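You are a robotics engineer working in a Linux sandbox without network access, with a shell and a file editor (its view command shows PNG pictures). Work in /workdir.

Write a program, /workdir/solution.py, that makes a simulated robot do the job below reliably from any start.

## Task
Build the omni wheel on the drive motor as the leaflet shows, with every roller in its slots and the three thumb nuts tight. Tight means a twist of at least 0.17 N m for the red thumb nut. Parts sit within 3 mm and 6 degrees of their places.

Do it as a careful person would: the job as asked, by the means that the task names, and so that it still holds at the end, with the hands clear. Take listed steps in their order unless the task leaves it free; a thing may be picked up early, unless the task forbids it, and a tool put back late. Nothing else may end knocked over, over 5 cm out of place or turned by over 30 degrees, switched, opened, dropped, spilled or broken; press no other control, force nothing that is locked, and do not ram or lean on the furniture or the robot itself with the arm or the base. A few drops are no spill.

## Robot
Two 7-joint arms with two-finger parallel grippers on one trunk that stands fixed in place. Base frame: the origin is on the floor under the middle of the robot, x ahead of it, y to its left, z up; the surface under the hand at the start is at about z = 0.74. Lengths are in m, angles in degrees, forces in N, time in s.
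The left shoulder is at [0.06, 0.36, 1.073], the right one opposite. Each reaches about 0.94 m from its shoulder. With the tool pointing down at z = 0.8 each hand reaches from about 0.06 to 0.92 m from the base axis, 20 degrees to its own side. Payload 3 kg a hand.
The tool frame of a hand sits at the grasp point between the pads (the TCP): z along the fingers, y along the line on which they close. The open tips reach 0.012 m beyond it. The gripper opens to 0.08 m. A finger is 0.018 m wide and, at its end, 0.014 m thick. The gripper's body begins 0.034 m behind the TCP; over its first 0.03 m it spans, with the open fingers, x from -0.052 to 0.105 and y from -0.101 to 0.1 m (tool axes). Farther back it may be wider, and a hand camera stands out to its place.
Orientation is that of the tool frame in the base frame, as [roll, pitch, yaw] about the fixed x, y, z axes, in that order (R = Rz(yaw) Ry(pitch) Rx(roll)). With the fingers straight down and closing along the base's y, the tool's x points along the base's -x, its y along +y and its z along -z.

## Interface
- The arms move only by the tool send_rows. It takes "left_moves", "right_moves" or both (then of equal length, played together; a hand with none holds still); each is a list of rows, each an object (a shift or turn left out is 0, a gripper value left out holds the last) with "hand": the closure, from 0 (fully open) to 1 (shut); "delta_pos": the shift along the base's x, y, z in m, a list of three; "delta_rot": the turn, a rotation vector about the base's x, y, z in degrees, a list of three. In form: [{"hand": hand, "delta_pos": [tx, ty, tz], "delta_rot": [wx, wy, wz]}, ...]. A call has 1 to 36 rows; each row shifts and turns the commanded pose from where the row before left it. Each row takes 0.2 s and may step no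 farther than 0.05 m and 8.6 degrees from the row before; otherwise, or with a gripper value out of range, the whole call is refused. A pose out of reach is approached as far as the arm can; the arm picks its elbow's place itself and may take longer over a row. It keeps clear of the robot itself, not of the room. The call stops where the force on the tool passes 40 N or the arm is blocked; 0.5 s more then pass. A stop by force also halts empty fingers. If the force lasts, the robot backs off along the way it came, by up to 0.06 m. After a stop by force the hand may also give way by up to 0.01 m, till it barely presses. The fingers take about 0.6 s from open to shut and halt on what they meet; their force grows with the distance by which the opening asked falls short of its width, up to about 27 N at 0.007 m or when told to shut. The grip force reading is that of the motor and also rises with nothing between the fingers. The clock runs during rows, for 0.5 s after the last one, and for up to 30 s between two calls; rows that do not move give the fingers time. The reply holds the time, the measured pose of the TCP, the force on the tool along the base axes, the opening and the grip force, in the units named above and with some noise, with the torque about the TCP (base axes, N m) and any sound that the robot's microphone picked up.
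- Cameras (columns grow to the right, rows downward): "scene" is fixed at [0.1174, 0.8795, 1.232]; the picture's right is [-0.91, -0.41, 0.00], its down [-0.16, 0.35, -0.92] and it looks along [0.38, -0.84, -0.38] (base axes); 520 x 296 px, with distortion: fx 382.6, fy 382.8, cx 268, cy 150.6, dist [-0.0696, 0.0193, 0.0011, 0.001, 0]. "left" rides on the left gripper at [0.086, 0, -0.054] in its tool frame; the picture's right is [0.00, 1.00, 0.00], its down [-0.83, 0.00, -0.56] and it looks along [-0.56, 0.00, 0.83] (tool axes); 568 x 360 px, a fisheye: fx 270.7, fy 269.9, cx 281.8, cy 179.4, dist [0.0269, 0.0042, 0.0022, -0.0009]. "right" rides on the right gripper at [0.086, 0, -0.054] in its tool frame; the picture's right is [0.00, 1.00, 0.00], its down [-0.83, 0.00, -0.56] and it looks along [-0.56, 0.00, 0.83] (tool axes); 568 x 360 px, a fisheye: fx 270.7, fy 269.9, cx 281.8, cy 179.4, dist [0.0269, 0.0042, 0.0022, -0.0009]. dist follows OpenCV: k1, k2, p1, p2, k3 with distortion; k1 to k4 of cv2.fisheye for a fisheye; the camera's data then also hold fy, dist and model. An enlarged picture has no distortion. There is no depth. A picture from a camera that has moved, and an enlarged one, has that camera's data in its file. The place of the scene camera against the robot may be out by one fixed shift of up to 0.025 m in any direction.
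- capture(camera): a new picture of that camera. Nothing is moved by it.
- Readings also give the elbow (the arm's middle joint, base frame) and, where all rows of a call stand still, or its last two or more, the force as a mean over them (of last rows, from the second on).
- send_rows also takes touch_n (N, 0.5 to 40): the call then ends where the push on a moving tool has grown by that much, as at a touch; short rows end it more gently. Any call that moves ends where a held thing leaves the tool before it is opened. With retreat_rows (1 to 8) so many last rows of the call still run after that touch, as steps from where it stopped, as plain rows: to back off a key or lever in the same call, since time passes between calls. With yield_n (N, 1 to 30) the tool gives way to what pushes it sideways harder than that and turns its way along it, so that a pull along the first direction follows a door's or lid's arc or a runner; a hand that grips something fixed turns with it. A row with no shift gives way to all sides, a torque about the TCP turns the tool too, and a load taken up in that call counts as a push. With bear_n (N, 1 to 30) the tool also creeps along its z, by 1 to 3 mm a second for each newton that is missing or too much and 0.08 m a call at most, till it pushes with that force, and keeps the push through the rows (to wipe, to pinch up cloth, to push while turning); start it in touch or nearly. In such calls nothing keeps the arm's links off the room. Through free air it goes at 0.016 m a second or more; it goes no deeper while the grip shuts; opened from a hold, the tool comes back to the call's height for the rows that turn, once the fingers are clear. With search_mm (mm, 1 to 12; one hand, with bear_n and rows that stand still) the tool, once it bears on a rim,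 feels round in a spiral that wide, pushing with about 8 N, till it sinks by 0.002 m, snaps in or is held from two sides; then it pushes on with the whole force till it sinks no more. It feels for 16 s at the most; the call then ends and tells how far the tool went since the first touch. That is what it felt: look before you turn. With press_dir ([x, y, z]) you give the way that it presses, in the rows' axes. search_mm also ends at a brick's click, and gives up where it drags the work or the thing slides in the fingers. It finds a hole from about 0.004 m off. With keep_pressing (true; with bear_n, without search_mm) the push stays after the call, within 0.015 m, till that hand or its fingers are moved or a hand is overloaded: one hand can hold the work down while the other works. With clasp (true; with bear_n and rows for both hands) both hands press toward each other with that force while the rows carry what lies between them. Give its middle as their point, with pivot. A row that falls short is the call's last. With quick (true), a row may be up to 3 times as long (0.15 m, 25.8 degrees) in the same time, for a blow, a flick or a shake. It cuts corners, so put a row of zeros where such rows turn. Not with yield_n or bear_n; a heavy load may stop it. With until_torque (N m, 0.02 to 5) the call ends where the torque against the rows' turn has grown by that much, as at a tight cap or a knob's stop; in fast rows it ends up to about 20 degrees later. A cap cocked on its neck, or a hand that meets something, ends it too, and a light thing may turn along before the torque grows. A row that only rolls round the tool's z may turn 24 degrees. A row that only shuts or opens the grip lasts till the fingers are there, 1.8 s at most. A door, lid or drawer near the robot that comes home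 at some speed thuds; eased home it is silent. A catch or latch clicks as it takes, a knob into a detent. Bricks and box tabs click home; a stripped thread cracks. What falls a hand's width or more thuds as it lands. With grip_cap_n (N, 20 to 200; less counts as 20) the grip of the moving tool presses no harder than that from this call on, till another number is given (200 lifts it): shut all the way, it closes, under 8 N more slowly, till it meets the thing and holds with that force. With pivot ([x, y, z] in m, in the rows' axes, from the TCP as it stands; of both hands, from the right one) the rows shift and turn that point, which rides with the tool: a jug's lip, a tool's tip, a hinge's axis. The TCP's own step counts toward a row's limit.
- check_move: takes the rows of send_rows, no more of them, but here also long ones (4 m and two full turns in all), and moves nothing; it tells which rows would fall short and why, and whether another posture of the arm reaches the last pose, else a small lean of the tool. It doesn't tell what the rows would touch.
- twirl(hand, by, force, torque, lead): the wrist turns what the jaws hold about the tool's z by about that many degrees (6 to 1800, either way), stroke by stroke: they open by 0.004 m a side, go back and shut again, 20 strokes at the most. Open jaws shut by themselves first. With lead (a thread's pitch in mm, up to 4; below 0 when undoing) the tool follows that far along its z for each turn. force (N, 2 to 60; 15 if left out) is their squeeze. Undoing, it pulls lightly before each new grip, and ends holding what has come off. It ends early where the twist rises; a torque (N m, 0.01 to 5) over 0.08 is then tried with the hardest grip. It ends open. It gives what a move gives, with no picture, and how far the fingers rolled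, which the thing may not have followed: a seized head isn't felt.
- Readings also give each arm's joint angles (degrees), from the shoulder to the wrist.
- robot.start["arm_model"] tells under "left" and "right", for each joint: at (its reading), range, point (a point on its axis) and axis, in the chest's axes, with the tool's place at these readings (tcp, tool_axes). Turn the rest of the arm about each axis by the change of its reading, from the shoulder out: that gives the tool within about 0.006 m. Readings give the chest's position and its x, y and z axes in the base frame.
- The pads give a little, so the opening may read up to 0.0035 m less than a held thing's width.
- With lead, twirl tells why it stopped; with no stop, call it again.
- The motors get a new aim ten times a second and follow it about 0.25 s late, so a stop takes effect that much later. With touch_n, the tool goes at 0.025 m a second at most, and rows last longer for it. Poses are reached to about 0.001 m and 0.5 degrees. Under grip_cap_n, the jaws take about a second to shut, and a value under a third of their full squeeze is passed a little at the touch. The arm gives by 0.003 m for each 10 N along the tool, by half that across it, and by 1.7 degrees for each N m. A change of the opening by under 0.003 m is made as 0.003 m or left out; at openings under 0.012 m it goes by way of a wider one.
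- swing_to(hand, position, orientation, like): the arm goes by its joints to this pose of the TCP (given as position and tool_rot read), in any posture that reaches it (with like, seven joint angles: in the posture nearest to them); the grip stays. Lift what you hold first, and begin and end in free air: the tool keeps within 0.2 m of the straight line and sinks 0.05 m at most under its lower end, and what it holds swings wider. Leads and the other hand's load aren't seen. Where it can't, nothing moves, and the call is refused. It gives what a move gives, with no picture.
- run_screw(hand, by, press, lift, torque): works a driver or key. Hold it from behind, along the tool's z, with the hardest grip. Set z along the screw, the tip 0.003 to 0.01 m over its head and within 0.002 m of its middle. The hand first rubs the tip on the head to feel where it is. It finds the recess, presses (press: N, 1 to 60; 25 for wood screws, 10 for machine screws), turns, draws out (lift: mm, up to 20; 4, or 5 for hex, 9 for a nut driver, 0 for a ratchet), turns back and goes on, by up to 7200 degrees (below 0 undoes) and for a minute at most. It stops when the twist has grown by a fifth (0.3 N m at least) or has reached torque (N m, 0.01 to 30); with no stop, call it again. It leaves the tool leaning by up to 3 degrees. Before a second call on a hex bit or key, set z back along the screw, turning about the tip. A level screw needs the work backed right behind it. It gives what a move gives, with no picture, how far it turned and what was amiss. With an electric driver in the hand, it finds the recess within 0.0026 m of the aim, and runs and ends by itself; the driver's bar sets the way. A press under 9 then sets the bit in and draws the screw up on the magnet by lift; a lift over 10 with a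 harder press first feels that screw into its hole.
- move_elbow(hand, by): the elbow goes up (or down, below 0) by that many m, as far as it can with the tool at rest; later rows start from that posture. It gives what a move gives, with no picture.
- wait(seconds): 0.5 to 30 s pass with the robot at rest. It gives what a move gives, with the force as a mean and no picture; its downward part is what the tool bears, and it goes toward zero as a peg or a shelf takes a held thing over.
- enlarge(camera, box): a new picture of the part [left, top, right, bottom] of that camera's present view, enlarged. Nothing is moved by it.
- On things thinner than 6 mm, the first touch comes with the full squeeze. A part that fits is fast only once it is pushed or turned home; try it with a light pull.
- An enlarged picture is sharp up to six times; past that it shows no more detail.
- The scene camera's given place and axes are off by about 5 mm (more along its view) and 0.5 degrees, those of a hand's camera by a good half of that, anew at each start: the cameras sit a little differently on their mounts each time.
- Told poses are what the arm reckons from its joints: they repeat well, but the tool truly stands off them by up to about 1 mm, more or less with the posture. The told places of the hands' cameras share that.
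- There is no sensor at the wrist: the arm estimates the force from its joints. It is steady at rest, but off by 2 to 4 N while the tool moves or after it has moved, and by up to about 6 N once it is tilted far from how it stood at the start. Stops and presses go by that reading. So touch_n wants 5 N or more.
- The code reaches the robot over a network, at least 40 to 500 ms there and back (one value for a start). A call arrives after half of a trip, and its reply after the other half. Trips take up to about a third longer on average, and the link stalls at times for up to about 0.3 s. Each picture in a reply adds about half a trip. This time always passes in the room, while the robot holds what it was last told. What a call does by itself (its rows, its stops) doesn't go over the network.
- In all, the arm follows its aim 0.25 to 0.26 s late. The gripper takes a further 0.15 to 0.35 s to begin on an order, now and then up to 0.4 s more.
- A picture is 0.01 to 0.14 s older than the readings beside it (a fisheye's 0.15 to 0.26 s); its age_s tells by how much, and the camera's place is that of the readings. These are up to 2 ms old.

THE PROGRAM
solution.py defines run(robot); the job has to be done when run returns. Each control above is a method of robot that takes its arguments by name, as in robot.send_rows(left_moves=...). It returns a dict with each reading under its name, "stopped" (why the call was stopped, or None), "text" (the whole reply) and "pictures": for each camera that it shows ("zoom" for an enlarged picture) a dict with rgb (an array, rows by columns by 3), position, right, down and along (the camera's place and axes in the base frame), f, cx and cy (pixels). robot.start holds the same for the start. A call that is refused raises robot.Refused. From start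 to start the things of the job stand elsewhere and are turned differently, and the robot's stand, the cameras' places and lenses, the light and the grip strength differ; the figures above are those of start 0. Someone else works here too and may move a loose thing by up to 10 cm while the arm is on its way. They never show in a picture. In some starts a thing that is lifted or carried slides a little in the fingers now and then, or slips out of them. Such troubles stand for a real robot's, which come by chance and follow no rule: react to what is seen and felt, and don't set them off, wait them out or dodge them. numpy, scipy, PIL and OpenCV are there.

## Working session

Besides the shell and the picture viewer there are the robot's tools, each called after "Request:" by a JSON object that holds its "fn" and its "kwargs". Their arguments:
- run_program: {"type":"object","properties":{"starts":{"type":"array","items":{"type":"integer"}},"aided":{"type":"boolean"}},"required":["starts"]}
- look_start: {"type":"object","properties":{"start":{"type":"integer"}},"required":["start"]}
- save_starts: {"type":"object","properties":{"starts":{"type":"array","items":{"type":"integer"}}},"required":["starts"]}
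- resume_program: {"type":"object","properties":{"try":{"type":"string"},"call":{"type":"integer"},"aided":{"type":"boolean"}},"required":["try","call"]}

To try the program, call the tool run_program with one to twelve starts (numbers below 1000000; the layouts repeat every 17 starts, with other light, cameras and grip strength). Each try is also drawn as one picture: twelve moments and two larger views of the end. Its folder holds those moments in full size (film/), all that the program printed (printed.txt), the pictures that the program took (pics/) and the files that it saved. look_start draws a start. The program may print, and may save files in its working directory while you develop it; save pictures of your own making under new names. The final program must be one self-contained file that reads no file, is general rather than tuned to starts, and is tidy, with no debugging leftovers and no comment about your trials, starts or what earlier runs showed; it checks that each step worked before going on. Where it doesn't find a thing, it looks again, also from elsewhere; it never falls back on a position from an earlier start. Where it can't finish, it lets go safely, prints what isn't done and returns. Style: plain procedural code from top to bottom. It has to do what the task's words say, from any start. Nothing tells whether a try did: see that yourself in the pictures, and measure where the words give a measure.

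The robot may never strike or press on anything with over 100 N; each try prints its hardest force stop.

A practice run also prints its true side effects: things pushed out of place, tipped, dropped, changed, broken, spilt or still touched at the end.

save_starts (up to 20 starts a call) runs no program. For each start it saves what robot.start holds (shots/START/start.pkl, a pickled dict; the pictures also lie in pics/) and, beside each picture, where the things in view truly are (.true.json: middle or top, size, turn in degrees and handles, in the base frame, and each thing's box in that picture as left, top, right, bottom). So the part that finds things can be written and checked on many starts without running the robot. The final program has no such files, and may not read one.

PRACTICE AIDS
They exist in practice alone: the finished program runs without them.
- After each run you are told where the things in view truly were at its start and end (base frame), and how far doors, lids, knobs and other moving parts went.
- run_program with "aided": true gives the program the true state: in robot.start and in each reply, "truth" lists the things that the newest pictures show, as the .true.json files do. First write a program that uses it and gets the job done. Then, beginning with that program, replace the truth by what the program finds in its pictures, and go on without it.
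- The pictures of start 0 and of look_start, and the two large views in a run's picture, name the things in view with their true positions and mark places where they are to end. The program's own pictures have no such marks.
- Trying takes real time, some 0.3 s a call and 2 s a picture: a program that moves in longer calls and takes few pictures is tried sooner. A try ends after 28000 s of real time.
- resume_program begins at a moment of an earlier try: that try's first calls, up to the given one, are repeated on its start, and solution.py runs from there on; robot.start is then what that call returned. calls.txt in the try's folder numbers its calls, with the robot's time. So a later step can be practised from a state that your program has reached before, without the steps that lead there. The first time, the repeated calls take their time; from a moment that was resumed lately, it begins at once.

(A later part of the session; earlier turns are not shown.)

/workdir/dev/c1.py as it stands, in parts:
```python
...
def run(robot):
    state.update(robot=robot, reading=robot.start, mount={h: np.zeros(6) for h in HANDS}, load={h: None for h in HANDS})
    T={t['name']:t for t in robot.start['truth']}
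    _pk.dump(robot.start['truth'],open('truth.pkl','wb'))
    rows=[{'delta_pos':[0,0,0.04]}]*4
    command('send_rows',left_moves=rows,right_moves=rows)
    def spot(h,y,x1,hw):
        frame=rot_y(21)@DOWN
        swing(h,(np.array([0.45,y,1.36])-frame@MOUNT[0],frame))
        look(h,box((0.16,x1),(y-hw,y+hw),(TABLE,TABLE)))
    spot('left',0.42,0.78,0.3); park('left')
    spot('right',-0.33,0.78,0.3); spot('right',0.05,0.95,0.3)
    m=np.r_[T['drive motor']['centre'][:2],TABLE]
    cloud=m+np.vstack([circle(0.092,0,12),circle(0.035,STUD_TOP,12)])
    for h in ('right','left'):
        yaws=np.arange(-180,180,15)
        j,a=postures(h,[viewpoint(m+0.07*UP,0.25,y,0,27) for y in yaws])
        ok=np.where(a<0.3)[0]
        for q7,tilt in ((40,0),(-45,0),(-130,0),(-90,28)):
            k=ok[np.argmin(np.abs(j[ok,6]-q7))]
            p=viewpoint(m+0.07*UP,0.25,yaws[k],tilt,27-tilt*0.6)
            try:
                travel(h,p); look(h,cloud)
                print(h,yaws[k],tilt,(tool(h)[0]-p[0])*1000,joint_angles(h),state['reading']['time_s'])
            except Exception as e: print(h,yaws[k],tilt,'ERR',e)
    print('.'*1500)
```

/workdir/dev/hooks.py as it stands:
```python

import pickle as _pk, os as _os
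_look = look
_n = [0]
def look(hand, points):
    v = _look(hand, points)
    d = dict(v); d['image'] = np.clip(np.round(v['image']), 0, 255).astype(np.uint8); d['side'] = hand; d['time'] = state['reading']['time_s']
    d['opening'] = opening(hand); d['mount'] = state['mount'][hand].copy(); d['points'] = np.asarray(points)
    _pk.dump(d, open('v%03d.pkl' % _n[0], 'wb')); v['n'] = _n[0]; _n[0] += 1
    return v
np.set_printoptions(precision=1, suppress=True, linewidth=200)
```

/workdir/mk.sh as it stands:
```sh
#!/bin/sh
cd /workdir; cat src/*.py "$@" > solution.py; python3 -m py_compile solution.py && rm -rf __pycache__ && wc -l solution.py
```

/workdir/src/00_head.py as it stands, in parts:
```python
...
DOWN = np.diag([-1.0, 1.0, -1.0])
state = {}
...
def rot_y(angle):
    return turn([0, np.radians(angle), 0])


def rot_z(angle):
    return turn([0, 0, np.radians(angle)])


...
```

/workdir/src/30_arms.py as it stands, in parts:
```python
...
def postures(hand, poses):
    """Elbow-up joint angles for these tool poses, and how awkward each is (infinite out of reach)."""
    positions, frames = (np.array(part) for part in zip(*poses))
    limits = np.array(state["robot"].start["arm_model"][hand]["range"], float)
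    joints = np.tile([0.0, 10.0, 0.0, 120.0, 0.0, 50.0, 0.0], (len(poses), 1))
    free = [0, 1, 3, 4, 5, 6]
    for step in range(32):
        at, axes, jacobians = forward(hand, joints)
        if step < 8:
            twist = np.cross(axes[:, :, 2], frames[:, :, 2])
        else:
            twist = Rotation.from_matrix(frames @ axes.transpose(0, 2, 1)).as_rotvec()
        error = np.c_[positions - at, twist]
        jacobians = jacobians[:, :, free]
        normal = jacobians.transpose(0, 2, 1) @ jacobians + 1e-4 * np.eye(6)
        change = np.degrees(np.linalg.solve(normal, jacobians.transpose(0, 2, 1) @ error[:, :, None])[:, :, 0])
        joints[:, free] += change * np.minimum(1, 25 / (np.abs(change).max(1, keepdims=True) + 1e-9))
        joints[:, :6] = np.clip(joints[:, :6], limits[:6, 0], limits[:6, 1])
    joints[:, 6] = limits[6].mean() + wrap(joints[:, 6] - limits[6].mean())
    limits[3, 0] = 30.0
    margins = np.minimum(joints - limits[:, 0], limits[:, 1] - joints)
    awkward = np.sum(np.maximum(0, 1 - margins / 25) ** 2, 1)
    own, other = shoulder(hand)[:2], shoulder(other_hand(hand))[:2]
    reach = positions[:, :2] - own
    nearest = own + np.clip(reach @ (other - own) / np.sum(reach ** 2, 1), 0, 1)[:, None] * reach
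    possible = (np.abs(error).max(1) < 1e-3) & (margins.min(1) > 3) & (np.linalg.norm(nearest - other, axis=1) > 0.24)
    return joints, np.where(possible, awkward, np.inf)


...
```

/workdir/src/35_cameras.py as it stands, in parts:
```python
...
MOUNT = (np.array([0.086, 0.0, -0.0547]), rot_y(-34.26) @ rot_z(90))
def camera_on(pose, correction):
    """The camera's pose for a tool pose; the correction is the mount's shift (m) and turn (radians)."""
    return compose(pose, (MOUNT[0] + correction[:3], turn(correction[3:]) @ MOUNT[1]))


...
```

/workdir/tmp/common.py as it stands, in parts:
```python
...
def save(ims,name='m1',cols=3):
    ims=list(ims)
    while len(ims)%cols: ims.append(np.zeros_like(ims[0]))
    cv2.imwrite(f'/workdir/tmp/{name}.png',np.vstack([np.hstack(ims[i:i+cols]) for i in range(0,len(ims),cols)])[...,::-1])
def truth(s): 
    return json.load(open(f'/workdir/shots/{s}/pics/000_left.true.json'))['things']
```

Request:
{"fn": "run_program", "kwargs": {"starts": [1], "aided": true}}

```text
start 1: the program crashed; ended at 10 s after 8 calls; force stops 0; side effects: none; picture: runs/008_start1/film.png
truly, at the start (base frame, m): drive motor middle [0.611, 0.159, 0.806], turned -90.0 degrees; brass bush middle [0.323, 0.051, 0.762], turned 29.0 degrees; grey star plate middle [0.402, 0.346, 0.746], turned -81.0 degrees; orange star plate middle [0.587, 0.356, 0.754], turned -100.0 degrees; white star plate middle [0.438, 0.573, 0.744], turned 160.0 degrees; clamp ring middle [0.346, 0.138, 0.743], turned 11.0 degrees; blue roller middle [0.46, 0.203, 0.752], turned 131.0 degrees; blue roller middle [0.392, -0.166, 0.752], turned 5.0 degrees; blue roller middle [0.407, 0.024, 0.752], turned 1.0 degrees; blue roller middle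 [0.349, -0.038, 0.752], turned -11.0 degrees; blue roller middle [0.55, -0.313, 0.752], turned 8.0 degrees; blue roller middle [0.53, -0.039, 0.758], turned -115.0 degrees; blue roller middle [0.486, 0.062, 0.752], turned 51.0 degrees; blue roller middle [0.647, 0.036, 0.752], turned 125.0 degrees; blue roller middle [0.47, 0.132, 0.752], turned 145.0 degrees; blue roller middle [0.351, -0.101, 0.752], turned -144.0 degrees
truly, at the end (base frame, m): drive motor middle [0.611, 0.159, 0.806], turned -90.0 degrees; brass bush middle [0.323, 0.051, 0.762], turned 29.0 degrees; grey star plate middle [0.402, 0.346, 0.746], turned -81.0 degrees; orange star plate middle [0.587, 0.356, 0.754], turned -100.0 degrees; white star plate middle [0.438, 0.573, 0.744], turned 160.0 degrees; clamp ring middle [0.346, 0.138, 0.743], turned 11.0 degrees; blue roller middle [0.46, 0.203, 0.752], turned 131.0 degrees; blue roller middle [0.392, -0.166, 0.752], turned 5.0 degrees; blue roller middle [0.407, 0.024, 0.752], turned 1.0 degrees; blue roller middle [0.349, -0.038, 0.752], turned -11.0 degrees; blue roller middle [0.55, -0.313, 0.752], turned 8.0 degrees; blue roller middle [0.53, -0.039, 0.758], turned -115.0 degrees; blue roller middle [0.486, 0.062, 0.752], turned 51.0 degrees; blue roller middle [0.647, 0.036, 0.752], turned 125.0 degrees; blue roller middle [0.47, 0.132, 0.752], turned 145.0 degrees; blue roller middle [0.351, -0.101, 0.752], turned -144.0 degrees
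Traceback (most recent call last):
  File "solution.py", line 622, in run
    spot('right',-0.33,0.78,0.3); spot('right',0.05,0.95,0.3)
                                  ~~~~^^^^^^^^^^^^^^^^^^^^^^^
  File "solution.py", line 619, in spot
    swing(h,(np.array([0.45,y,1.36])-frame@MOUNT[0],frame))
    ~~~~~^^^^^^^^^^^^^^^^^^^^^^^^^^^^^^^^^^^^^^^^^^^^^^^^^^
  File "solution.py", line 524, in swing
    raise Trouble("the %s arm does not reach there" % hand)
<run_path>.Trouble: the right arm does not reach there
```

```bash
cd /workdir && cat > tmp/b.py <<'E'
from common import *
class R: pass
r=R(); r.start=pickle.load(open(f'/workdir/shots/13/start.pkl','rb')); state['robot']=r; state['reading']=r.start
frame=rot_y(21)@DOWN
for z in (1.36,1.32,1.28):
  for y in (-0.33,-0.1,0.05):
    for yaw in (0,30):
        f=rot_z(yaw)@frame
        print(z,y,yaw,*postures('right',[(np.array([0.45,y,z])-f@MOUNT[0],f)]))
E
cd tmp && python3 b.py
```

```text
1.36 -0.33 0 [[  3.17  -2.85   0.    88.7    1.26 115.11   3.48]] [0.]
1.36 -0.33 30 [[ 11.35  -4.89   0.    91.36  -7.17 113.34 -20.35]] [0.]
1.36 -0.1 0 [[ 25.7    8.98   0.    74.33   9.91 115.44  28.48]] [0.]
1.36 -0.1 30 [[ 32.76  13.76   0.    67.1    1.15 120.11   3.15]] [0.]
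1.36 0.05 0 [[ 36.76  36.01   0.    33.15  15.56 126.9   44.37]] [0.76]
1.36 0.05 30 [[ 42.92  31.03   0.    43.99   5.15 125.33  14.93]] [inf]
1.32 -0.33 0 [[  3.19  -4.59   0.    96.72   1.21 108.83   3.36]] [0.]
1.32 -0.33 30 [[ 11.21  -6.52   0.    99.18  -6.94 107.19 -19.68]] [0.]
1.32 -0.1 0 [[ 25.88   6.62   0.    83.47   9.51 108.71  27.43]] [0.]
1.32 -0.1 30 [[ 32.78  10.78   0.    77.38   1.09 112.81   3.01]] [0.]
1.32 0.05 0 [[ 37.24  25.98   0.    56.18  13.76 114.2   41.09]] [0.]
1.32 0.05 30 [[ 42.81  41.74   0.    29.11   5.81 129.51  15.66]] [inf]
1.28 -0.33 0 [[  3.21  -5.48   0.   103.62   1.18 102.82   3.26]] [0.]
1.28 -0.33 30 [[ 11.09  -7.34   0.   105.94  -6.8  101.27 -19.08]] [0.]
1.28 -0.1 0 [[ 26.03   5.39   0.    90.95   9.27 102.53  26.54]] [0.]
1.28 -0.1 30 [[ 32.8    9.18   0.    85.49   1.05 106.3    2.9 ]] [0.]
1.28 0.05 0 [[ 37.49  22.63   0.    67.33  13.16 106.55  39.4 ]] [0.]
1.28 0.05 30 [[ 42.96  33.64   0.    48.94   5.22 117.83  14.57]] [0.06]
```

```bash
cd /workdir && python3 - <<'E'
s=open('src/30_arms.py').read()
s=s.replace("    limits[3, 0] = 30.0\n","")
s=s.replace('''["range"], float)
    joints = np.tile''','''["range"], float)
    limits[3, 0] = 38.0
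    joints = np.tile''')
open('src/30_arms.py','w').write(s)
s=open('dev/c1.py').read()
s=s.replace("1.36","1.32").replace("rot_y(21)","rot_y(22)").replace("0.45,y","0.44,y")
s=s.replace("    print('.'*1500)\n","")
open('dev/c1.py','w').write(s)
E
cat > tmp/mock.py <<'E'
import sys,pickle,json,numpy as np
G={}; exec(compile(open('/workdir/solution.py').read(),'solution.py','exec'),G)
from scipy.spatial.transform import Rotation
class Mock:
    Refused=RuntimeError
    def __init__(s,n):
        s.start=pickle.load(open(f'/workdir/shots/{n}/start.pkl','rb')); s.start['truth']=json.load(open(f'/workdir/shots/{n}/pics/000_left.true.json'))['things']; s.r=dict(s.start)
    def setp(s,h,p,R):
        j,a=G['postures'](h,[(p,R)]); s.r[h+'_position']=p; s.r[h+'_tool_rot']=Rotation.from_matrix(R).as_euler('xyz',degrees=True); s.r[h+'_joint angles']=j[0]
        if not np.isfinite(a[0]): print('  mock: out of reach',h,p,j[0])
    def send_rows(s,**k):
        for h in ('left','right'):
            if h+'_moves' in k:
                p,R=G['tool'](h)
                for row in k[h+'_moves']:
                    p=p+row.get('delta_pos',0); R=Rotation.from_rotvec(row.get('delta_rot',[0,0,0]),degrees=True).as_matrix()@R
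                s.setp(h,p,R)
        return dict(s.r)
    def swing_to(s,hand,position,orientation,like):
        s.setp(hand,np.array(position),Rotation.from_euler('xyz',orientation,degrees=True).as_matrix()); return dict(s.r)
    def wait(s,seconds): return dict(s.r)
    def enlarge(s,camera,box):
        A=G['tool'](camera)[1]@G['MOUNT'][1]; print('  box',box)
        return {'pictures':{'zoom':dict(rgb=np.zeros((8,8,3),np.uint8),right=A[:,0],down=A[:,1],along=A[:,2],f=500,cx=4,cy=4)}}
for n in sys.argv[1:]: G['run'](Mock(int(n)))
E
./mk.sh dev/hooks.py dev/c1.py; mkdir -p tmp/junk; cd tmp/junk; python3 ../mock.py 1; python3 ../mock.py 0 2 3 4 6 9 10 11 12 13 14 | grep -E "ERR|mock"
```

```text
635 solution.py
  box [152, 5, 410, 263]
  box [152, 5, 410, 263]
  box [130, 8, 433, 311]
  box [190, 36, 372, 218]
right 0 0 [0. 0. 0.] [44.7 39.5  0.  74.3  0.  66.2 44.8] 0.0
  box [190, 36, 372, 218]
right 90 0 [0. 0. 0.] [ 41.7  39.8   0.   73.8   0.   66.4 -48.3] 0.0
  box [192, 39, 370, 217]
right 165 0 [0. 0. 0.] [  41.5   48.9    0.    58.1    0.    73.  -123.4] 0.0
  box [207, 110, 356, 259]
right 135 28 [ 0. -0. -0.] [ 50.1  47.    0.   65.  -29.3  73.1 -74.9] 0.0
  box [192, 39, 370, 217]
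left 15 0 [-0.  0.  0.] [ 21.6   9.    0.  121.5  -0.   49.4  36.6] 0.0
  box [190, 36, 372, 218]
left -60 0 [0. 0. 0.] [ 18.3   9.2   0.  121.2  -0.   49.5 -41.7] 0.0
  box [190, 36, 372, 218]
left -150 0 [ 0.  0. -0.] [  18.    15.3    0.   112.6   -0.    52.1 -131.9] 0.0
  box [207, 110, 356, 259]
left -105 28 [-0.  0.  0.] [ 27.7  17.2   0.  112.1 -31.4  61.4 -59.3] 0.0
```

Request:
{"fn": "run_program", "kwargs": {"starts": [1,2,3,6,9,10,11,12,13,14], "aided": true}}

```text
start 1: the program ran to its end; ended at 61 s after 40 calls; force stops 0; side effects: none; picture: runs/009_start1/film.png
truly, at the start (base frame, m): drive motor middle [0.611, 0.159, 0.806], turned -90.0 degrees; brass bush middle [0.323, 0.051, 0.762], turned 29.0 degrees; grey star plate middle [0.402, 0.346, 0.746], turned -81.0 degrees; orange star plate middle [0.587, 0.356, 0.754], turned -100.0 degrees; white star plate middle [0.438, 0.573, 0.744], turned 160.0 degrees; clamp ring middle [0.346, 0.138, 0.743], turned 11.0 degrees; blue roller middle [0.46, 0.203, 0.752], turned 131.0 degrees; blue roller middle [0.392, -0.166, 0.752], turned 5.0 degrees; blue roller middle [0.407, 0.024, 0.752], turned 1.0 degrees; blue roller middle [0.349, -0.038, 0.752], turned -11.0 degrees; blue roller middle [0.55, -0.313, 0.752], turned 8.0 degrees; blue roller middle [0.53, -0.039, 0.758], turned -115.0 degrees; blue roller middle [0.486, 0.062, 0.752], turned 51.0 degrees; blue roller middle [0.647, 0.036, 0.752], turned 125.0 degrees; blue roller middle [0.47, 0.132, 0.752], turned 145.0 degrees; blue roller middle [0.351, -0.101, 0.752], turned -144.0 degrees
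truly, at the end (base frame, m): drive motor middle [0.611, 0.159, 0.806], turned -90.0 degrees; brass bush middle [0.323, 0.051, 0.762], turned 29.0 degrees; grey star plate middle [0.402, 0.346, 0.746], turned -81.0 degrees; orange star plate middle [0.587, 0.356, 0.754], turned -100.0 degrees; white star plate middle [0.438, 0.573, 0.744], turned 160.0 degrees; clamp ring middle [0.346, 0.138, 0.743], turned 11.0 degrees; blue roller middle [0.46, 0.203, 0.752], turned 131.0 degrees; blue roller middle [0.392, -0.166, 0.752], turned 5.0 degrees; blue roller middle [0.407, 0.024, 0.752], turned 1.0 degrees; blue roller middle [0.349, -0.038, 0.752], turned -11.0 degrees; blue roller middle [0.55, -0.313, 0.752], turned 8.0 degrees; blue roller middle [0.53, -0.039, 0.758], turned -115.0 degrees; blue roller middle [0.486, 0.062, 0.752], turned 51.0 degrees; blue roller middle [0.647, 0.036, 0.752], turned 125.0 degrees; blue roller middle [0.47, 0.132, 0.752], turned 145.0 degrees; blue roller middle [0.351, -0.101, 0.752], turned -144.0 degrees
right 0 0 [-0.   0.1 -0.4] [45.1 39.3 -0.4 74.6  0.3 65.8 44.6] 19.2
right 90 0 [ 0.  -0.3 -0.2] [ 41.   39.8   1.   73.8  -0.5  66.5 -47.8] 24.0
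right 165 0 [ 0.2 -0.5  0.2] [  41.    49.     0.9   57.9   -0.8   73.2 -123.1] 28.3
right 135 28 [ 0.5 -0.4  0. ] [ 49.7  46.9   0.6  65.1 -29.5  73.  -74.7] 32.0
left 15 0 [ 0.2 -0.1 -0.3] [ 20.3   9.    1.4 121.7  -0.3  49.1  37.1] 47.4
left -60 0 [-0.4  0.1 -0.3] [ 18.2   9.2   0.1 121.2  -0.1  49.6 -41.6] 51.7
left -150 0 [ 0.1 -0.1 -0.3] [  16.5   15.3    1.6  112.7   -0.4   51.9 -131.7] 56.4
left -105 28 [ 0.2 -0.1  0.5] [ 27.2  17.1   0.6 112.1 -31.7  61.4 -59.1] 60.7

start 2: the program ran to its end; ended at 68 s after 40 calls; force stops 0; side effects: none; picture: runs/009_start2/film.png
truly, at the start (base frame, m): drive motor middle [0.506, 0.169, 0.806], turned -89.0 degrees; brass bush middle [0.358, -0.004, 0.762], turned -147.0 degrees; grey star plate middle [0.4, 0.346, 0.746], turned 10.0 degrees; orange star plate middle [0.599, 0.354, 0.754], turned -94.0 degrees; white star plate middle [0.562, 0.541, 0.744], turned -5.0 degrees; clamp ring middle [0.349, 0.14, 0.743], turned -76.0 degrees; blue roller middle [0.652, -0.011, 0.752], turned -121.0 degrees; blue roller middle [0.67, 0.195, 0.752], turned 176.0 degrees; blue roller middle [0.391, 0.061, 0.752], turned -92.0 degrees; blue roller middle [0.438, -0.306, 0.752], turned -142.0 degrees; blue roller middle [0.691, -0.224, 0.752], turned -71.0 degrees; blue roller middle [0.436, 0.004, 0.752], turned 71.0 degrees; blue roller middle [0.623, 0.096, 0.752], turned 54.0 degrees; blue roller middle [0.346, -0.094, 0.752], turned 65.0 degrees; blue roller middle [0.35, 0.139, 0.755], turned 107.0 degrees; blue roller middle [0.689, -0.012, 0.752], turned -53.0 degrees
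truly, at the end (base frame, m): drive motor middle [0.506, 0.169, 0.806], turned -89.0 degrees; brass bush middle [0.358, -0.004, 0.762], turned -147.0 degrees; grey star plate middle [0.4, 0.346, 0.746], turned 10.0 degrees; orange star plate middle [0.599, 0.354, 0.754], turned -94.0 degrees; white star plate middle [0.562, 0.541, 0.744], turned -5.0 degrees; clamp ring middle [0.349, 0.14, 0.743], turned -76.0 degrees; blue roller middle [0.652, -0.011, 0.752], turned -121.0 degrees; blue roller middle [0.67, 0.195, 0.752], turned 176.0 degrees; blue roller middle [0.391, 0.061, 0.752], turned -92.0 degrees; blue roller middle [0.438, -0.306, 0.752], turned -142.0 degrees; blue roller middle [0.691, -0.224, 0.752], turned -71.0 degrees; blue roller middle [0.436, 0.004, 0.752], turned 71.0 degrees; blue roller middle [0.623, 0.096, 0.752], turned 54.0 degrees; blue roller middle [0.346, -0.094, 0.752], turned 65.0 degrees; blue roller middle [0.35, 0.139, 0.755], turned 107.0 degrees; blue roller middle [0.689, -0.012, 0.752], turned -53.0 degrees
right 15 0 [-0.  -0.3 -0.3] [50.5 26.1  0.9 96.3 -0.6 57.6 36.7] 21.8
right 90 0 [ 0.5 -0.1 -0.1] [ 47.5  26.4   0.9  95.7  -0.4  58.  -41.4] 26.9
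right -180 0 [ 0.3 -0.5 -0.1] [  45.9   33.6    2.8   84.1   -1.8   62.4 -130.8] 32.2
right 135 28 [ 0.3 -0.5 -0.1] [ 55.9  34.7   1.3  84.9 -29.9  69.4 -65.1] 37.0
left 15 0 [ 0.1 -0.1  0. ] [ 25.4  -6.6  -0.1 141.3   0.2  45.5  40.4] 51.7
left -60 0 [-0.2 -0.  -0.1] [ 21.6  -6.8  -0.4 141.5   0.1  45.3 -38.9] 56.8
left -150 0 [-0.3  0.3  0.3] [  23.7   -0.7   -3.1  134.1    0.1   46.6 -129.4] 62.0
left -105 28 [0.  0.5 0.1] [ 29.7   2.5   2.2 131.9 -31.8  58.5 -53.1] 67.0

start 3: the program ran to its end; ended at 51 s after 40 calls; force stops 0; side effects: none; picture: runs/009_start3/film.png
truly, at the start (base frame, m): drive motor middle [0.456, 0.016, 0.806], turned -92.0 degrees; brass bush middle [0.312, 0.325, 0.762], turned -90.0 degrees; grey star plate middle [0.309, 0.195, 0.746], turned -86.0 degrees; orange star plate middle [0.504, 0.214, 0.754], turned -179.0 degrees; white star plate middle [0.42, 0.459, 0.744], turned -7.0 degrees; clamp ring middle [0.288, -0.038, 0.743], turned -106.0 degrees; blue roller middle [0.441, -0.304, 0.758], turned 5.0 degrees; blue roller middle [0.265, -0.128, 0.752], turned 39.0 degrees; blue roller middle [0.374, -0.287, 0.758], turned 107.0 degrees; blue roller middle [0.453, -0.465, 0.752], turned 74.0 degrees; blue roller middle [0.32, -0.349, 0.752], turned -11.0 degrees; blue roller middle [0.256, -0.386, 0.752], turned -87.0 degrees; blue roller middle [0.217, 0.046, 0.752], turned 180.0 degrees; blue roller middle [0.305, -0.277, 0.752], turned 60.0 degrees; blue roller middle [0.489, -0.21, 0.758], turned 3.0 degrees; blue roller middle [0.568, -0.157, 0.752], turned -84.0 degrees
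truly, at the end (base frame, m): drive motor middle [0.456, 0.016, 0.806], turned -92.0 degrees; brass bush middle [0.312, 0.325, 0.762], turned -90.0 degrees; grey star plate middle [0.309, 0.195, 0.746], turned -86.0 degrees; orange star plate middle [0.504, 0.214, 0.754], turned -179.0 degrees; white star plate middle [0.42, 0.459, 0.744], turned -7.0 degrees; clamp ring middle [0.288, -0.038, 0.743], turned -106.0 degrees; blue roller middle [0.441, -0.304, 0.758], turned 5.0 degrees; blue roller middle [0.265, -0.128, 0.752], turned 39.0 degrees; blue roller middle [0.374, -0.287, 0.758], turned 107.0 degrees; blue roller middle [0.453, -0.465, 0.752], turned 74.0 degrees; blue roller middle [0.32, -0.349, 0.752], turned -11.0 degrees; blue roller middle [0.256, -0.386, 0.752], turned -87.0 degrees; blue roller middle [0.217, 0.046, 0.752], turned 180.0 degrees; blue roller middle [0.305, -0.277, 0.752], turned 60.0 degrees; blue roller middle [0.489, -0.21, 0.758], turned 3.0 degrees; blue roller middle [0.568, -0.157, 0.752], turned -84.0 degrees
right 0 0 [-0.1 -0.3  0.1] [ 42.2   3.    3.3 129.6   0.   47.3  45.6] 15.7
right 90 0 [-0.4  0.1 -0.3] [ 36.3   3.3   5.  129.2  -0.2  47.5 -48.4] 19.8
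right 165 0 [-0.1 -0.5  0.1] [  38.4    8.4    2.7  122.4   -0.6   49.2 -123.7] 23.5
right 135 28 [-0.1 -0.3 -0.3] [ 50.4   9.5   0.9 123.5 -34.4  55.5 -61.8] 26.8
left 0 0 [-0.   0.2  0. ] [ 28.8  -0.3  14.2 133.7   0.2  46.7  42.8] 39.6
left -90 0 [-0.2 -0.1 -0.3] [ 26.1   0.2  12.5 133.2   0.1  46.7 -51.6] 43.7
left -165 0 [-0.2 -0.  -0.2] [  33.5    5.2    5.2  126.8   -0.8   47.8 -125.8] 47.4
left -135 28 [0.3 0.4 0. ] [ 43.1   5.9   5.8 128.5 -36.1  53.8 -62.3] 50.8

start 6: the program ran to its end; ended at 55 s after 40 calls; force stops 0; side effects: none; picture: runs/009_start6/film.png
truly, at the start (base frame, m): drive motor middle [0.537, -0.02, 0.806], turned -80.0 degrees; brass bush middle [0.684, -0.016, 0.762], turned 161.0 degrees; grey star plate middle [0.371, 0.229, 0.746], turned 3.0 degrees; orange star plate middle [0.554, 0.182, 0.754], turned -103.0 degrees; white star plate middle [0.577, 0.414, 0.744], turned -137.0 degrees; clamp ring middle [0.354, -0.059, 0.743], turned -74.0 degrees; blue roller middle [0.312, -0.09, 0.755], turned -135.0 degrees; blue roller middle [0.383, 0.094, 0.752], turned 151.0 degrees; blue roller middle [0.666, -0.268, 0.752], turned 84.0 degrees; blue roller middle [0.396, -0.271, 0.752], turned 104.0 degrees; blue roller middle [0.423, -0.181, 0.752], turned 10.0 degrees; blue roller middle [0.397, -0.388, 0.752], turned 16.0 degrees; blue roller middle [0.304, -0.233, 0.752], turned -80.0 degrees; blue roller middle [0.407, -0.052, 0.754], turned 1.0 degrees; blue roller middle [0.571, -0.233, 0.758], turned 0.0 degrees; blue roller middle [0.353, -0.183, 0.752], turned 100.0 degrees
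truly, at the end (base frame, m): drive motor middle [0.537, -0.02, 0.806], turned -80.0 degrees; brass bush middle [0.684, -0.016, 0.762], turned 161.0 degrees; grey star plate middle [0.371, 0.229, 0.746], turned 3.0 degrees; orange star plate middle [0.554, 0.182, 0.754], turned -103.0 degrees; white star plate middle [0.577, 0.414, 0.744], turned -137.0 degrees; clamp ring middle [0.354, -0.059, 0.743], turned -74.0 degrees; blue roller middle [0.312, -0.09, 0.755], turned -135.0 degrees; blue roller middle [0.383, 0.094, 0.752], turned 151.0 degrees; blue roller middle [0.666, -0.268, 0.752], turned 84.0 degrees; blue roller middle [0.396, -0.271, 0.752], turned 104.0 degrees; blue roller middle [0.423, -0.181, 0.752], turned 10.0 degrees; blue roller middle [0.397, -0.388, 0.752], turned 16.0 degrees; blue roller middle [0.304, -0.233, 0.752], turned -80.0 degrees; blue roller middle [0.407, -0.052, 0.754], turned 1.0 degrees; blue roller middle [0.571, -0.233, 0.758], turned 0.0 degrees; blue roller middle [0.353, -0.183, 0.752], turned 100.0 degrees
right 0 0 [-0.4  0.3 -0.1] [ 37.7   9.   -0.6 121.6   0.   49.6  37. ] 17.1
right 75 0 [-0.2 -0.1  0.1] [ 29.5   9.1   4.3 121.4  -1.   49.6 -40.5] 21.0
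right 165 0 [-0.1  0.   0.4] [  32.2   15.2    1.3  112.6   -0.4   52.3 -131.1] 25.2
right 120 28 [ 0.1 -0.2 -0.2] [ 44.7  17.1  -1.7 112.2 -30.6  61.2 -59.4] 29.0
left 0 0 [-0.2  1.4 -0.1] [ 39.6  12.7   0.6 116.3  -0.1  51.1  40.1] 42.1
left -75 0 [ 0.5 -0.2  0.2] [ 34.3  12.7   2.8 116.4  -0.8  50.9 -37.4] 46.8
left -165 0 [-0.5 -0.  -0.2] [  34.5   18.9    2.2  107.3   -0.8   54.1 -128.1] 51.0
left -120 28 [ 0.4 -0.   0.3] [ 45.5  21.7   0.7 105.  -30.1  65.1 -58.3] 54.8

start 9: the program ran to its end; ended at 55 s after 40 calls; force stops 0; side effects: none; picture: runs/009_start9/film.png
truly, at the start (base frame, m): drive motor middle [0.549, 0.058, 0.806], turned -77.0 degrees; brass bush middle [0.392, 0.097, 0.762], turned 75.0 degrees; grey star plate middle [0.339, 0.227, 0.746], turned -86.0 degrees; orange star plate middle [0.534, 0.296, 0.754], turned -93.0 degrees; white star plate middle [0.346, 0.436, 0.744], turned 17.0 degrees; clamp ring middle [0.305, 0.009, 0.743], turned -76.0 degrees; blue roller middle [0.639, -0.396, 0.752], turned -34.0 degrees; blue roller middle [0.418, -0.02, 0.752], turned 30.0 degrees; blue roller middle [0.542, -0.226, 0.758], turned 102.0 degrees; blue roller middle [0.291, -0.058, 0.752], turned 22.0 degrees; blue roller middle [0.279, -0.098, 0.752], turned -79.0 degrees; blue roller middle [0.423, -0.297, 0.758], turned -73.0 degrees; blue roller middle [0.355, -0.082, 0.752], turned -152.0 degrees; blue roller middle [0.62, -0.264, 0.752], turned 151.0 degrees; blue roller middle [0.382, 0.017, 0.752], turned 99.0 degrees; blue roller middle [0.552, -0.024, 0.752], turned -5.0 degrees
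truly, at the end (base frame, m): drive motor middle [0.549, 0.058, 0.806], turned -77.0 degrees; brass bush middle [0.392, 0.097, 0.762], turned 75.0 degrees; grey star plate middle [0.339, 0.227, 0.746], turned -86.0 degrees; orange star plate middle [0.534, 0.296, 0.754], turned -93.0 degrees; white star plate middle [0.346, 0.436, 0.744], turned 17.0 degrees; clamp ring middle [0.305, 0.009, 0.743], turned -76.0 degrees; blue roller middle [0.639, -0.396, 0.752], turned -34.0 degrees; blue roller middle [0.418, -0.02, 0.752], turned 30.0 degrees; blue roller middle [0.542, -0.226, 0.758], turned 102.0 degrees; blue roller middle [0.291, -0.058, 0.752], turned 22.0 degrees; blue roller middle [0.279, -0.098, 0.752], turned -79.0 degrees; blue roller middle [0.423, -0.297, 0.758], turned -73.0 degrees; blue roller middle [0.355, -0.082, 0.752], turned -152.0 degrees; blue roller middle [0.62, -0.264, 0.752], turned 151.0 degrees; blue roller middle [0.382, 0.017, 0.752], turned 99.0 degrees; blue roller middle [0.552, -0.024, 0.752], turned -5.0 degrees
right 0 0 [-0.2 -0.1  0.2] [ 41.7  18.2   0.5 108.4  -0.3  53.5  42.3] 17.9
right 90 0 [-0.2  0.1  0.1] [ 35.8  18.8   3.1 107.4  -1.2  54.  -50.6] 22.3
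right 165 0 [ 0.  -0.5  0.3] [  38.6   24.2    0.    99.2   -0.1   56.6 -126.5] 26.3
right 135 28 [-0.2 -0.2 -0.1] [ 46.6  23.9   1.1 102.8 -33.4  59.7 -68.6] 29.8
left 0 0 [0.1 1.  0.3] [ 31.1   7.    2.  124.3  -0.1  48.8  33.4] 42.8
left -75 0 [ 0.4  0.9 -0.3] [ 24.1   7.7   5.7 123.4  -1.1  49.1 -44.7] 46.8
left -165 0 [ 0.1  1.2 -0.1] [  27.6   13.7    2.2  115.    -0.6   51.5 -134.8] 51.1
left -120 28 [ 0.3  0.7 -0.1] [ 39.9  14.6  -0.6 116.1 -32.7  58.9 -61.2] 55.2

start 10: the program ran to its end; ended at 59 s after 40 calls; force stops 0; side effects: none; picture: runs/009_start10/film.png
truly, at the start (base frame, m): drive motor middle [0.509, 0.04, 0.806], turned 62.0 degrees; brass bush middle [0.393, 0.119, 0.762], turned 88.0 degrees; grey star plate middle [0.315, 0.26, 0.746], turned -138.0 degrees; orange star plate middle [0.517, 0.236, 0.754], turned -98.0 degrees; white star plate middle [0.525, 0.532, 0.744], turned -114.0 degrees; clamp ring middle [0.326, -0.002, 0.743], turned -78.0 degrees; blue roller middle [0.271, 0.09, 0.752], turned 157.0 degrees; blue roller middle [0.307, -0.312, 0.752], turned -104.0 degrees; blue roller middle [0.596, -0.27, 0.752], turned -113.0 degrees; blue roller middle [0.326, -0.005, 0.755], turned -63.0 degrees; blue roller middle [0.287, -0.099, 0.752], turned -19.0 degrees; blue roller middle [0.331, -0.384, 0.752], turned -174.0 degrees; blue roller middle [0.487, -0.317, 0.758], turned -68.0 degrees; blue roller middle [0.339, -0.31, 0.752], turned 97.0 degrees; blue roller middle [0.301, -0.165, 0.752], turned 140.0 degrees; blue roller middle [0.601, -0.105, 0.752], turned 99.0 degrees
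truly, at the end (base frame, m): drive motor middle [0.509, 0.04, 0.806], turned 62.0 degrees; brass bush middle [0.393, 0.119, 0.762], turned 88.0 degrees; grey star plate middle [0.315, 0.26, 0.746], turned -138.0 degrees; orange star plate middle [0.517, 0.236, 0.754], turned -98.0 degrees; white star plate middle [0.525, 0.532, 0.744], turned -114.0 degrees; clamp ring middle [0.326, -0.002, 0.743], turned -78.0 degrees; blue roller middle [0.271, 0.09, 0.752], turned 157.0 degrees; blue roller middle [0.307, -0.312, 0.752], turned -104.0 degrees; blue roller middle [0.596, -0.27, 0.752], turned -113.0 degrees; blue roller middle [0.326, -0.005, 0.755], turned -63.0 degrees; blue roller middle [0.287, -0.099, 0.752], turned -19.0 degrees; blue roller middle [0.331, -0.384, 0.752], turned -174.0 degrees; blue roller middle [0.487, -0.317, 0.758], turned -68.0 degrees; blue roller middle [0.339, -0.31, 0.752], turned 97.0 degrees; blue roller middle [0.301, -0.165, 0.752], turned 140.0 degrees; blue roller middle [0.601, -0.105, 0.752], turned 99.0 degrees
right 0 0 [-0.   0.3  0.1] [ 42.6  11.7   0.9 117.8   0.   50.6  43.6] 18.6
right 90 0 [ 0.3  0.2 -0.4] [ 35.8  12.1   4.1 117.4  -1.1  50.6 -49.6] 23.3
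right 165 0 [-0.4  0.   0.1] [  37.1   17.3    2.7  109.7   -1.    53.1 -124.8] 27.4
right 135 28 [0.  0.1 0.2] [ 50.2  17.6  -1.3 112.2 -33.4  57.4 -65.7] 31.3
left 0 0 [-0.8 -0.1  0. ] [ 24.9   3.6  12.4 129.   -1.1  47.4  38.2] 45.6
left -75 0 [ 0.2 -0.2 -0.4] [ 31.6   3.9   2.  128.4  -0.4  47.9 -41. ] 49.9
left -165 0 [0.  0.2 0.4] [  31.2    9.8    2.2  120.3   -0.4   50.  -131.5] 54.4
left -120 28 [ 0.5 -0.2  0.3] [ 45.   12.1  -1.5 119.3 -31.6  60.  -57.5] 58.6

start 11: the program ran to its end; ended at 66 s after 40 calls; force stops 0; side effects: none; picture: runs/009_start11/film.png
truly, at the start (base frame, m): drive motor middle [0.592, 0.028, 0.806], turned 91.0 degrees; brass bush middle [0.333, 0.4, 0.762], turned -146.0 degrees; grey star plate middle [0.411, 0.227, 0.746], turned -94.0 degrees; orange star plate middle [0.596, 0.217, 0.754], turned -103.0 degrees; white star plate middle [0.584, 0.401, 0.744], turned -91.0 degrees; clamp ring middle [0.373, -0.054, 0.743], turned 54.0 degrees; blue roller middle [0.42, -0.413, 0.752], turned -168.0 degrees; blue roller middle [0.403, 0.048, 0.752], turned -72.0 degrees; blue roller middle [0.408, -0.261, 0.752], turned -92.0 degrees; blue roller middle [0.467, -0.087, 0.752], turned 55.0 degrees; blue roller middle [0.602, -0.33, 0.758], turned -121.0 degrees; blue roller middle [0.583, -0.47, 0.752], turned -125.0 degrees; blue roller middle [0.635, -0.125, 0.752], turned 79.0 degrees; blue roller middle [0.536, -0.079, 0.752], turned 3.0 degrees; blue roller middle [0.478, -0.005, 0.752], turned 72.0 degrees; blue roller middle [0.67, -0.371, 0.752], turned -81.0 degrees
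truly, at the end (base frame, m): drive motor middle [0.592, 0.028, 0.806], turned 91.0 degrees; brass bush middle [0.333, 0.4, 0.762], turned -146.0 degrees; grey star plate middle [0.411, 0.227, 0.746], turned -94.0 degrees; orange star plate middle [0.596, 0.217, 0.754], turned -103.0 degrees; white star plate middle [0.584, 0.401, 0.744], turned -91.0 degrees; clamp ring middle [0.373, -0.054, 0.743], turned 54.0 degrees; blue roller middle [0.42, -0.413, 0.752], turned -168.0 degrees; blue roller middle [0.403, 0.048, 0.752], turned -72.0 degrees; blue roller middle [0.408, -0.261, 0.752], turned -92.0 degrees; blue roller middle [0.467, -0.087, 0.752], turned 55.0 degrees; blue roller middle [0.602, -0.33, 0.758], turned -121.0 degrees; blue roller middle [0.583, -0.47, 0.752], turned -125.0 degrees; blue roller middle [0.635, -0.125, 0.752], turned 79.0 degrees; blue roller middle [0.536, -0.079, 0.752], turned 3.0 degrees; blue roller middle [0.478, -0.005, 0.752], turned 72.0 degrees; blue roller middle [0.67, -0.371, 0.752], turned -81.0 degrees
right 0 0 [ 0.4 -0.9  0.1] [ 36.6  20.4   1.  105.1  -0.4  54.5  37.8] 20.4
right 75 0 [0.  0.1 0.5] [ 34.3  20.6   0.2 104.6   0.1  54.9 -40.5] 26.0
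right 165 0 [-0.1  0.   0.4] [  33.3   27.3    1.2   94.2   -0.7   58.7 -130.5] 31.1
right 120 28 [-0.   0.4 -0.3] [ 42.8  29.1   0.7  93.9 -29.8  67.  -62.6] 35.8
left 0 0 [-0.  -0.1  0. ] [ 32.2  15.2   1.2 112.8  -0.3  51.9  33.6] 50.6
left -75 0 [-0.1 -0.3  0. ] [ 29.3  15.8   1.  111.9  -0.5  52.4 -44.5] 55.4
left -165 0 [0.1 0.3 0.3] [  28.    22.1    2.4  102.5   -1.1   55.5 -134.1] 60.6
left -120 28 [ 0.4 -0.3  0. ] [ 38.8  22.7   0.5 104.1 -31.9  62.  -63.4] 65.3

start 12: the program ran to its end; ended at 58 s after 40 calls; force stops 0; side effects: none; picture: runs/009_start12/film.png
truly, at the start (base frame, m): drive motor middle [0.419, 0.102, 0.806], turned -89.0 degrees; brass bush middle [0.527, 0.167, 0.762], turned -37.0 degrees; grey star plate middle [0.298, 0.317, 0.746], turned -91.0 degrees; orange star plate middle [0.516, 0.299, 0.754], turned -175.0 degrees; white star plate middle [0.346, 0.513, 0.744], turned 35.0 degrees; clamp ring middle [0.27, 0.162, 0.743], turned -107.0 degrees; blue roller middle [0.398, -0.407, 0.752], turned 164.0 degrees; blue roller middle [0.302, 0.014, 0.752], turned 55.0 degrees; blue roller middle [0.344, 0.013, 0.752], turned -121.0 degrees; blue roller middle [0.572, -0.068, 0.752], turned 72.0 degrees; blue roller middle [0.256, -0.255, 0.752], turned -36.0 degrees; blue roller middle [0.657, -0.191, 0.752], turned -62.0 degrees; blue roller middle [0.224, -0.101, 0.752], turned -99.0 degrees; blue roller middle [0.253, 0.19, 0.759], turned 36.0 degrees; blue roller middle [0.422, -0.265, 0.758], turned 120.0 degrees; blue roller middle [0.501, -0.198, 0.758], turned -178.0 degrees
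truly, at the end (base frame, m): drive motor middle [0.419, 0.102, 0.806], turned -89.0 degrees; brass bush middle [0.527, 0.167, 0.762], turned -37.0 degrees; grey star plate middle [0.298, 0.317, 0.746], turned -91.0 degrees; orange star plate middle [0.516, 0.299, 0.754], turned -175.0 degrees; white star plate middle [0.346, 0.513, 0.744], turned 35.0 degrees; clamp ring middle [0.27, 0.162, 0.743], turned -107.0 degrees; blue roller middle [0.398, -0.407, 0.752], turned 164.0 degrees; blue roller middle [0.302, 0.014, 0.752], turned 55.0 degrees; blue roller middle [0.344, 0.013, 0.752], turned -121.0 degrees; blue roller middle [0.572, -0.068, 0.752], turned 72.0 degrees; blue roller middle [0.256, -0.255, 0.752], turned -36.0 degrees; blue roller middle [0.657, -0.191, 0.752], turned -62.0 degrees; blue roller middle [0.224, -0.101, 0.752], turned -99.0 degrees; blue roller middle [0.253, 0.19, 0.759], turned 36.0 degrees; blue roller middle [0.422, -0.265, 0.758], turned 120.0 degrees; blue roller middle [0.501, -0.198, 0.758], turned -178.0 degrees
right 15 0 [ 0.5  0.3 -0.5] [ 51.3   9.    2.5 121.7  -0.4  49.3  39.2] 18.9
right 90 0 [-0.2  0.4 -0.1] [ 48.4   8.9   2.1 121.7  -0.3  49.3 -39.4] 23.1
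right -180 0 [ 0.   0.  -0.1] [  46.9   15.1    3.3  113.    -1.1   52.1 -129.1] 27.6
right 135 28 [ 0.1 -0.1  0.3] [ 60.4  17.3  -0.6 111.7 -30.8  62.3 -57.8] 31.6
left 0 0 [-0.  -0.4  0. ] [ 38.5 -14.   -0.6 149.2  -0.4  45.   38.1] 45.1
left -75 0 [-0.1  0.2  0. ] [ 33.9 -13.8  -0.6 149.   -0.1  45.1 -41.4] 49.3
left -165 0 [-0.3  0.1  0.2] [  36.4   -7.3   -3.3  142.    -0.6   45.6 -131.3] 53.8
left -120 28 [ 0.3  0.1 -0.4] [ 35.9  -4.5   9.3 140.7 -32.1  56.3 -53.9] 58.0

start 13: the program ran to its end; ended at 50 s after 40 calls; force stops 0; side effects: none; picture: runs/009_start13/film.png
truly, at the start (base frame, m): drive motor middle [0.43, 0.163, 0.806], turned -88.0 degrees; brass bush middle [0.218, 0.452, 0.762], turned 40.0 degrees; grey star plate middle [0.28, 0.325, 0.746], turned 85.0 degrees; orange star plate middle [0.482, 0.396, 0.754], turned -114.0 degrees; white star plate middle [0.368, 0.621, 0.744], turned -173.0 degrees; clamp ring middle [0.27, 0.12, 0.743], turned -78.0 degrees; blue roller middle [0.264, 0.205, 0.752], turned -23.0 degrees; blue roller middle [0.504, 0.009, 0.758], turned 177.0 degrees; blue roller middle [0.237, 0.114, 0.759], turned 132.0 degrees; blue roller middle [0.303, 0.013, 0.752], turned 101.0 degrees; blue roller middle [0.217, -0.03, 0.752], turned -95.0 degrees; blue roller middle [0.403, 0.034, 0.758], turned 3.0 degrees; blue roller middle [0.267, -0.107, 0.752], turned 161.0 degrees; blue roller middle [0.244, -0.21, 0.752], turned 85.0 degrees; blue roller middle [0.544, -0.043, 0.752], turned -7.0 degrees; blue roller middle [0.431, -0.123, 0.758], turned 109.0 degrees
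truly, at the end (base frame, m): drive motor middle [0.43, 0.163, 0.806], turned -88.0 degrees; brass bush middle [0.218, 0.452, 0.762], turned 40.0 degrees; grey star plate middle [0.28, 0.325, 0.746], turned 85.0 degrees; orange star plate middle [0.482, 0.396, 0.754], turned -114.0 degrees; white star plate middle [0.368, 0.621, 0.744], turned -173.0 degrees; clamp ring middle [0.27, 0.12, 0.743], turned -78.0 degrees; blue roller middle [0.264, 0.205, 0.752], turned -23.0 degrees; blue roller middle [0.504, 0.009, 0.758], turned 177.0 degrees; blue roller middle [0.237, 0.114, 0.759], turned 132.0 degrees; blue roller middle [0.303, 0.013, 0.752], turned 101.0 degrees; blue roller middle [0.217, -0.03, 0.752], turned -95.0 degrees; blue roller middle [0.403, 0.034, 0.758], turned 3.0 degrees; blue roller middle [0.267, -0.107, 0.752], turned 161.0 degrees; blue roller middle [0.544, -0.043, 0.752], turned -7.0 degrees; blue roller middle [0.431, -0.123, 0.758], turned 109.0 degrees; blue roller middle [0.65, -0.242, 0.752], turned 86.0 degrees
right 15 0 [-0.   0.2 -0.2] [ 54.7  17.8   1.8 108.9  -0.8  53.4  42. ] 15.4
right 105 0 [0.2 0.4 0.1] [ 50.6  18.4   2.3 107.9  -0.9  53.7 -51.6] 19.6
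right -180 0 [ 0.1 -0.2 -0.2] [  50.    23.8    3.2   99.9   -1.6   56.1 -126.1] 23.4
right 135 28 [ 0.4 -0.1  0.4] [ 61.6  26.9   0.5  97.  -29.2  67.7 -58.9] 27.0
left 15 0 [ 0.3 -0.1  0.1] [ 30.8 -17.7  -0.1 152.8   0.1  45.   45.8] 38.4
left -75 0 [ 0.3 -0.5  0.1] [ 26.6 -17.4  -1.3 152.6  -1.   44.9 -49. ] 42.7
left -150 0 [-0.4  0.5  0.2] [  28.4  -11.7   -3.5  146.8   -1.1   44.9 -124.2] 46.5
left -120 28 [-0.1 -0.1 -0.3] [ 36.3  -9.8   1.5 147.2 -35.4  52.7 -57.9] 50.1

start 14: the program ran to its end; ended at 55 s after 40 calls; force stops 0; side effects: none; picture: runs/009_start14/film.png
truly, at the start (base frame, m): drive motor middle [0.468, 0.076, 0.806], turned -7.0 degrees; brass bush middle [0.317, -0.088, 0.762], turned -131.0 degrees; grey star plate middle [0.339, 0.25, 0.746], turned -78.0 degrees; orange star plate middle [0.546, 0.26, 0.754], turned -9.0 degrees; white star plate middle [0.403, 0.446, 0.744], turned -94.0 degrees; clamp ring middle [0.305, 0.077, 0.743], turned -90.0 degrees; blue roller middle [0.421, -0.255, 0.758], turned -137.0 degrees; blue roller middle [0.293, -0.306, 0.752], turned 67.0 degrees; blue roller middle [0.363, -0.416, 0.752], turned 59.0 degrees; blue roller middle [0.678, -0.401, 0.752], turned -69.0 degrees; blue roller middle [0.271, -0.183, 0.752], turned 99.0 degrees; blue roller middle [0.521, -0.443, 0.752], turned -13.0 degrees; blue roller middle [0.676, -0.215, 0.752], turned -57.0 degrees; blue roller middle [0.62, 0.061, 0.752], turned 41.0 degrees; blue roller middle [0.429, -0.16, 0.758], turned 103.0 degrees; blue roller middle [0.304, 0.072, 0.755], turned -141.0 degrees
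truly, at the end (base frame, m): drive motor middle [0.468, 0.076, 0.806], turned -7.0 degrees; brass bush middle [0.317, -0.088, 0.762], turned -131.0 degrees; grey star plate middle [0.339, 0.25, 0.746], turned -78.0 degrees; orange star plate middle [0.546, 0.26, 0.754], turned -9.0 degrees; white star plate middle [0.403, 0.446, 0.744], turned -94.0 degrees; clamp ring middle [0.305, 0.077, 0.743], turned -90.0 degrees; blue roller middle [0.421, -0.255, 0.758], turned -137.0 degrees; blue roller middle [0.293, -0.306, 0.752], turned 67.0 degrees; blue roller middle [0.363, -0.416, 0.752], turned 59.0 degrees; blue roller middle [0.678, -0.401, 0.752], turned -69.0 degrees; blue roller middle [0.271, -0.183, 0.752], turned 99.0 degrees; blue roller middle [0.521, -0.443, 0.752], turned -13.0 degrees; blue roller middle [0.676, -0.215, 0.752], turned -57.0 degrees; blue roller middle [0.62, 0.061, 0.752], turned 41.0 degrees; blue roller middle [0.429, -0.16, 0.758], turned 103.0 degrees; blue roller middle [0.304, 0.072, 0.755], turned -141.0 degrees
right 15 0 [ 0.2  0.1 -0.3] [ 43.8  10.6   4.7 119.5  -1.   50.   34. ] 16.6
right 90 0 [-0.3 -0.  -0.1] [ 43.8  11.    1.2 118.8  -0.1  50.2 -44.9] 20.5
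right -180 0 [-0.1 -0.1 -0.2] [  41.    17.2    4.3  109.9   -1.6   52.9 -133.9] 24.8
right 135 28 [-0.1 -0.3  0.2] [ 55.1  18.   -0.7 111.2 -32.   60.  -62. ] 28.6
left 0 0 [0.4 0.1 0. ] [ 33.6  -4.9   3.1 139.3   0.5  45.7  36.6] 43.1
left -75 0 [0.2 0.6 0.4] [ 34.1  -4.8  -1.4 139.1  -0.2  45.6 -42.2] 47.1
left -165 0 [ 0.5  0.8 -0.3] [  34.3    1.4   -1.9  131.7    0.    46.8 -132.6] 51.3
left -120 28 [-0.2  0.1 -0.6] [ 41.4   3.7   2.1 130.7 -32.9  57.4 -55.5] 55.3
```

```bash
cd /workdir && cat >> tmp/common.py <<'E'

def loadview(run,n,mount=None):
    d=pickle.load(open(f'/workdir/runs/{run}/v{n:03d}.pkl','rb')); d['rgb']=d['image']; d['image']=d['image'].astype(np.float32)
    if mount is not None: d['pose']=camera_on(d['tool'],mount)
    return d
def runtruth(run): return pickle.load(open(f'/workdir/runs/{run}/truth.pkl','rb'))
S9=[1,2,3,6,9,10,11,12,13,14]
E
cd tmp; cat > b.py <<'E'
from common import *
ims=[cv2.resize(loadview(f'009_start{s}',n)['rgb'],(330,330),interpolation=cv2.INTER_AREA) for n in (0,2,1) for s in (1,3,9,12,14)]
save(ims,'m1',5)
E
python3 b.py
```

```text
(no output)
```

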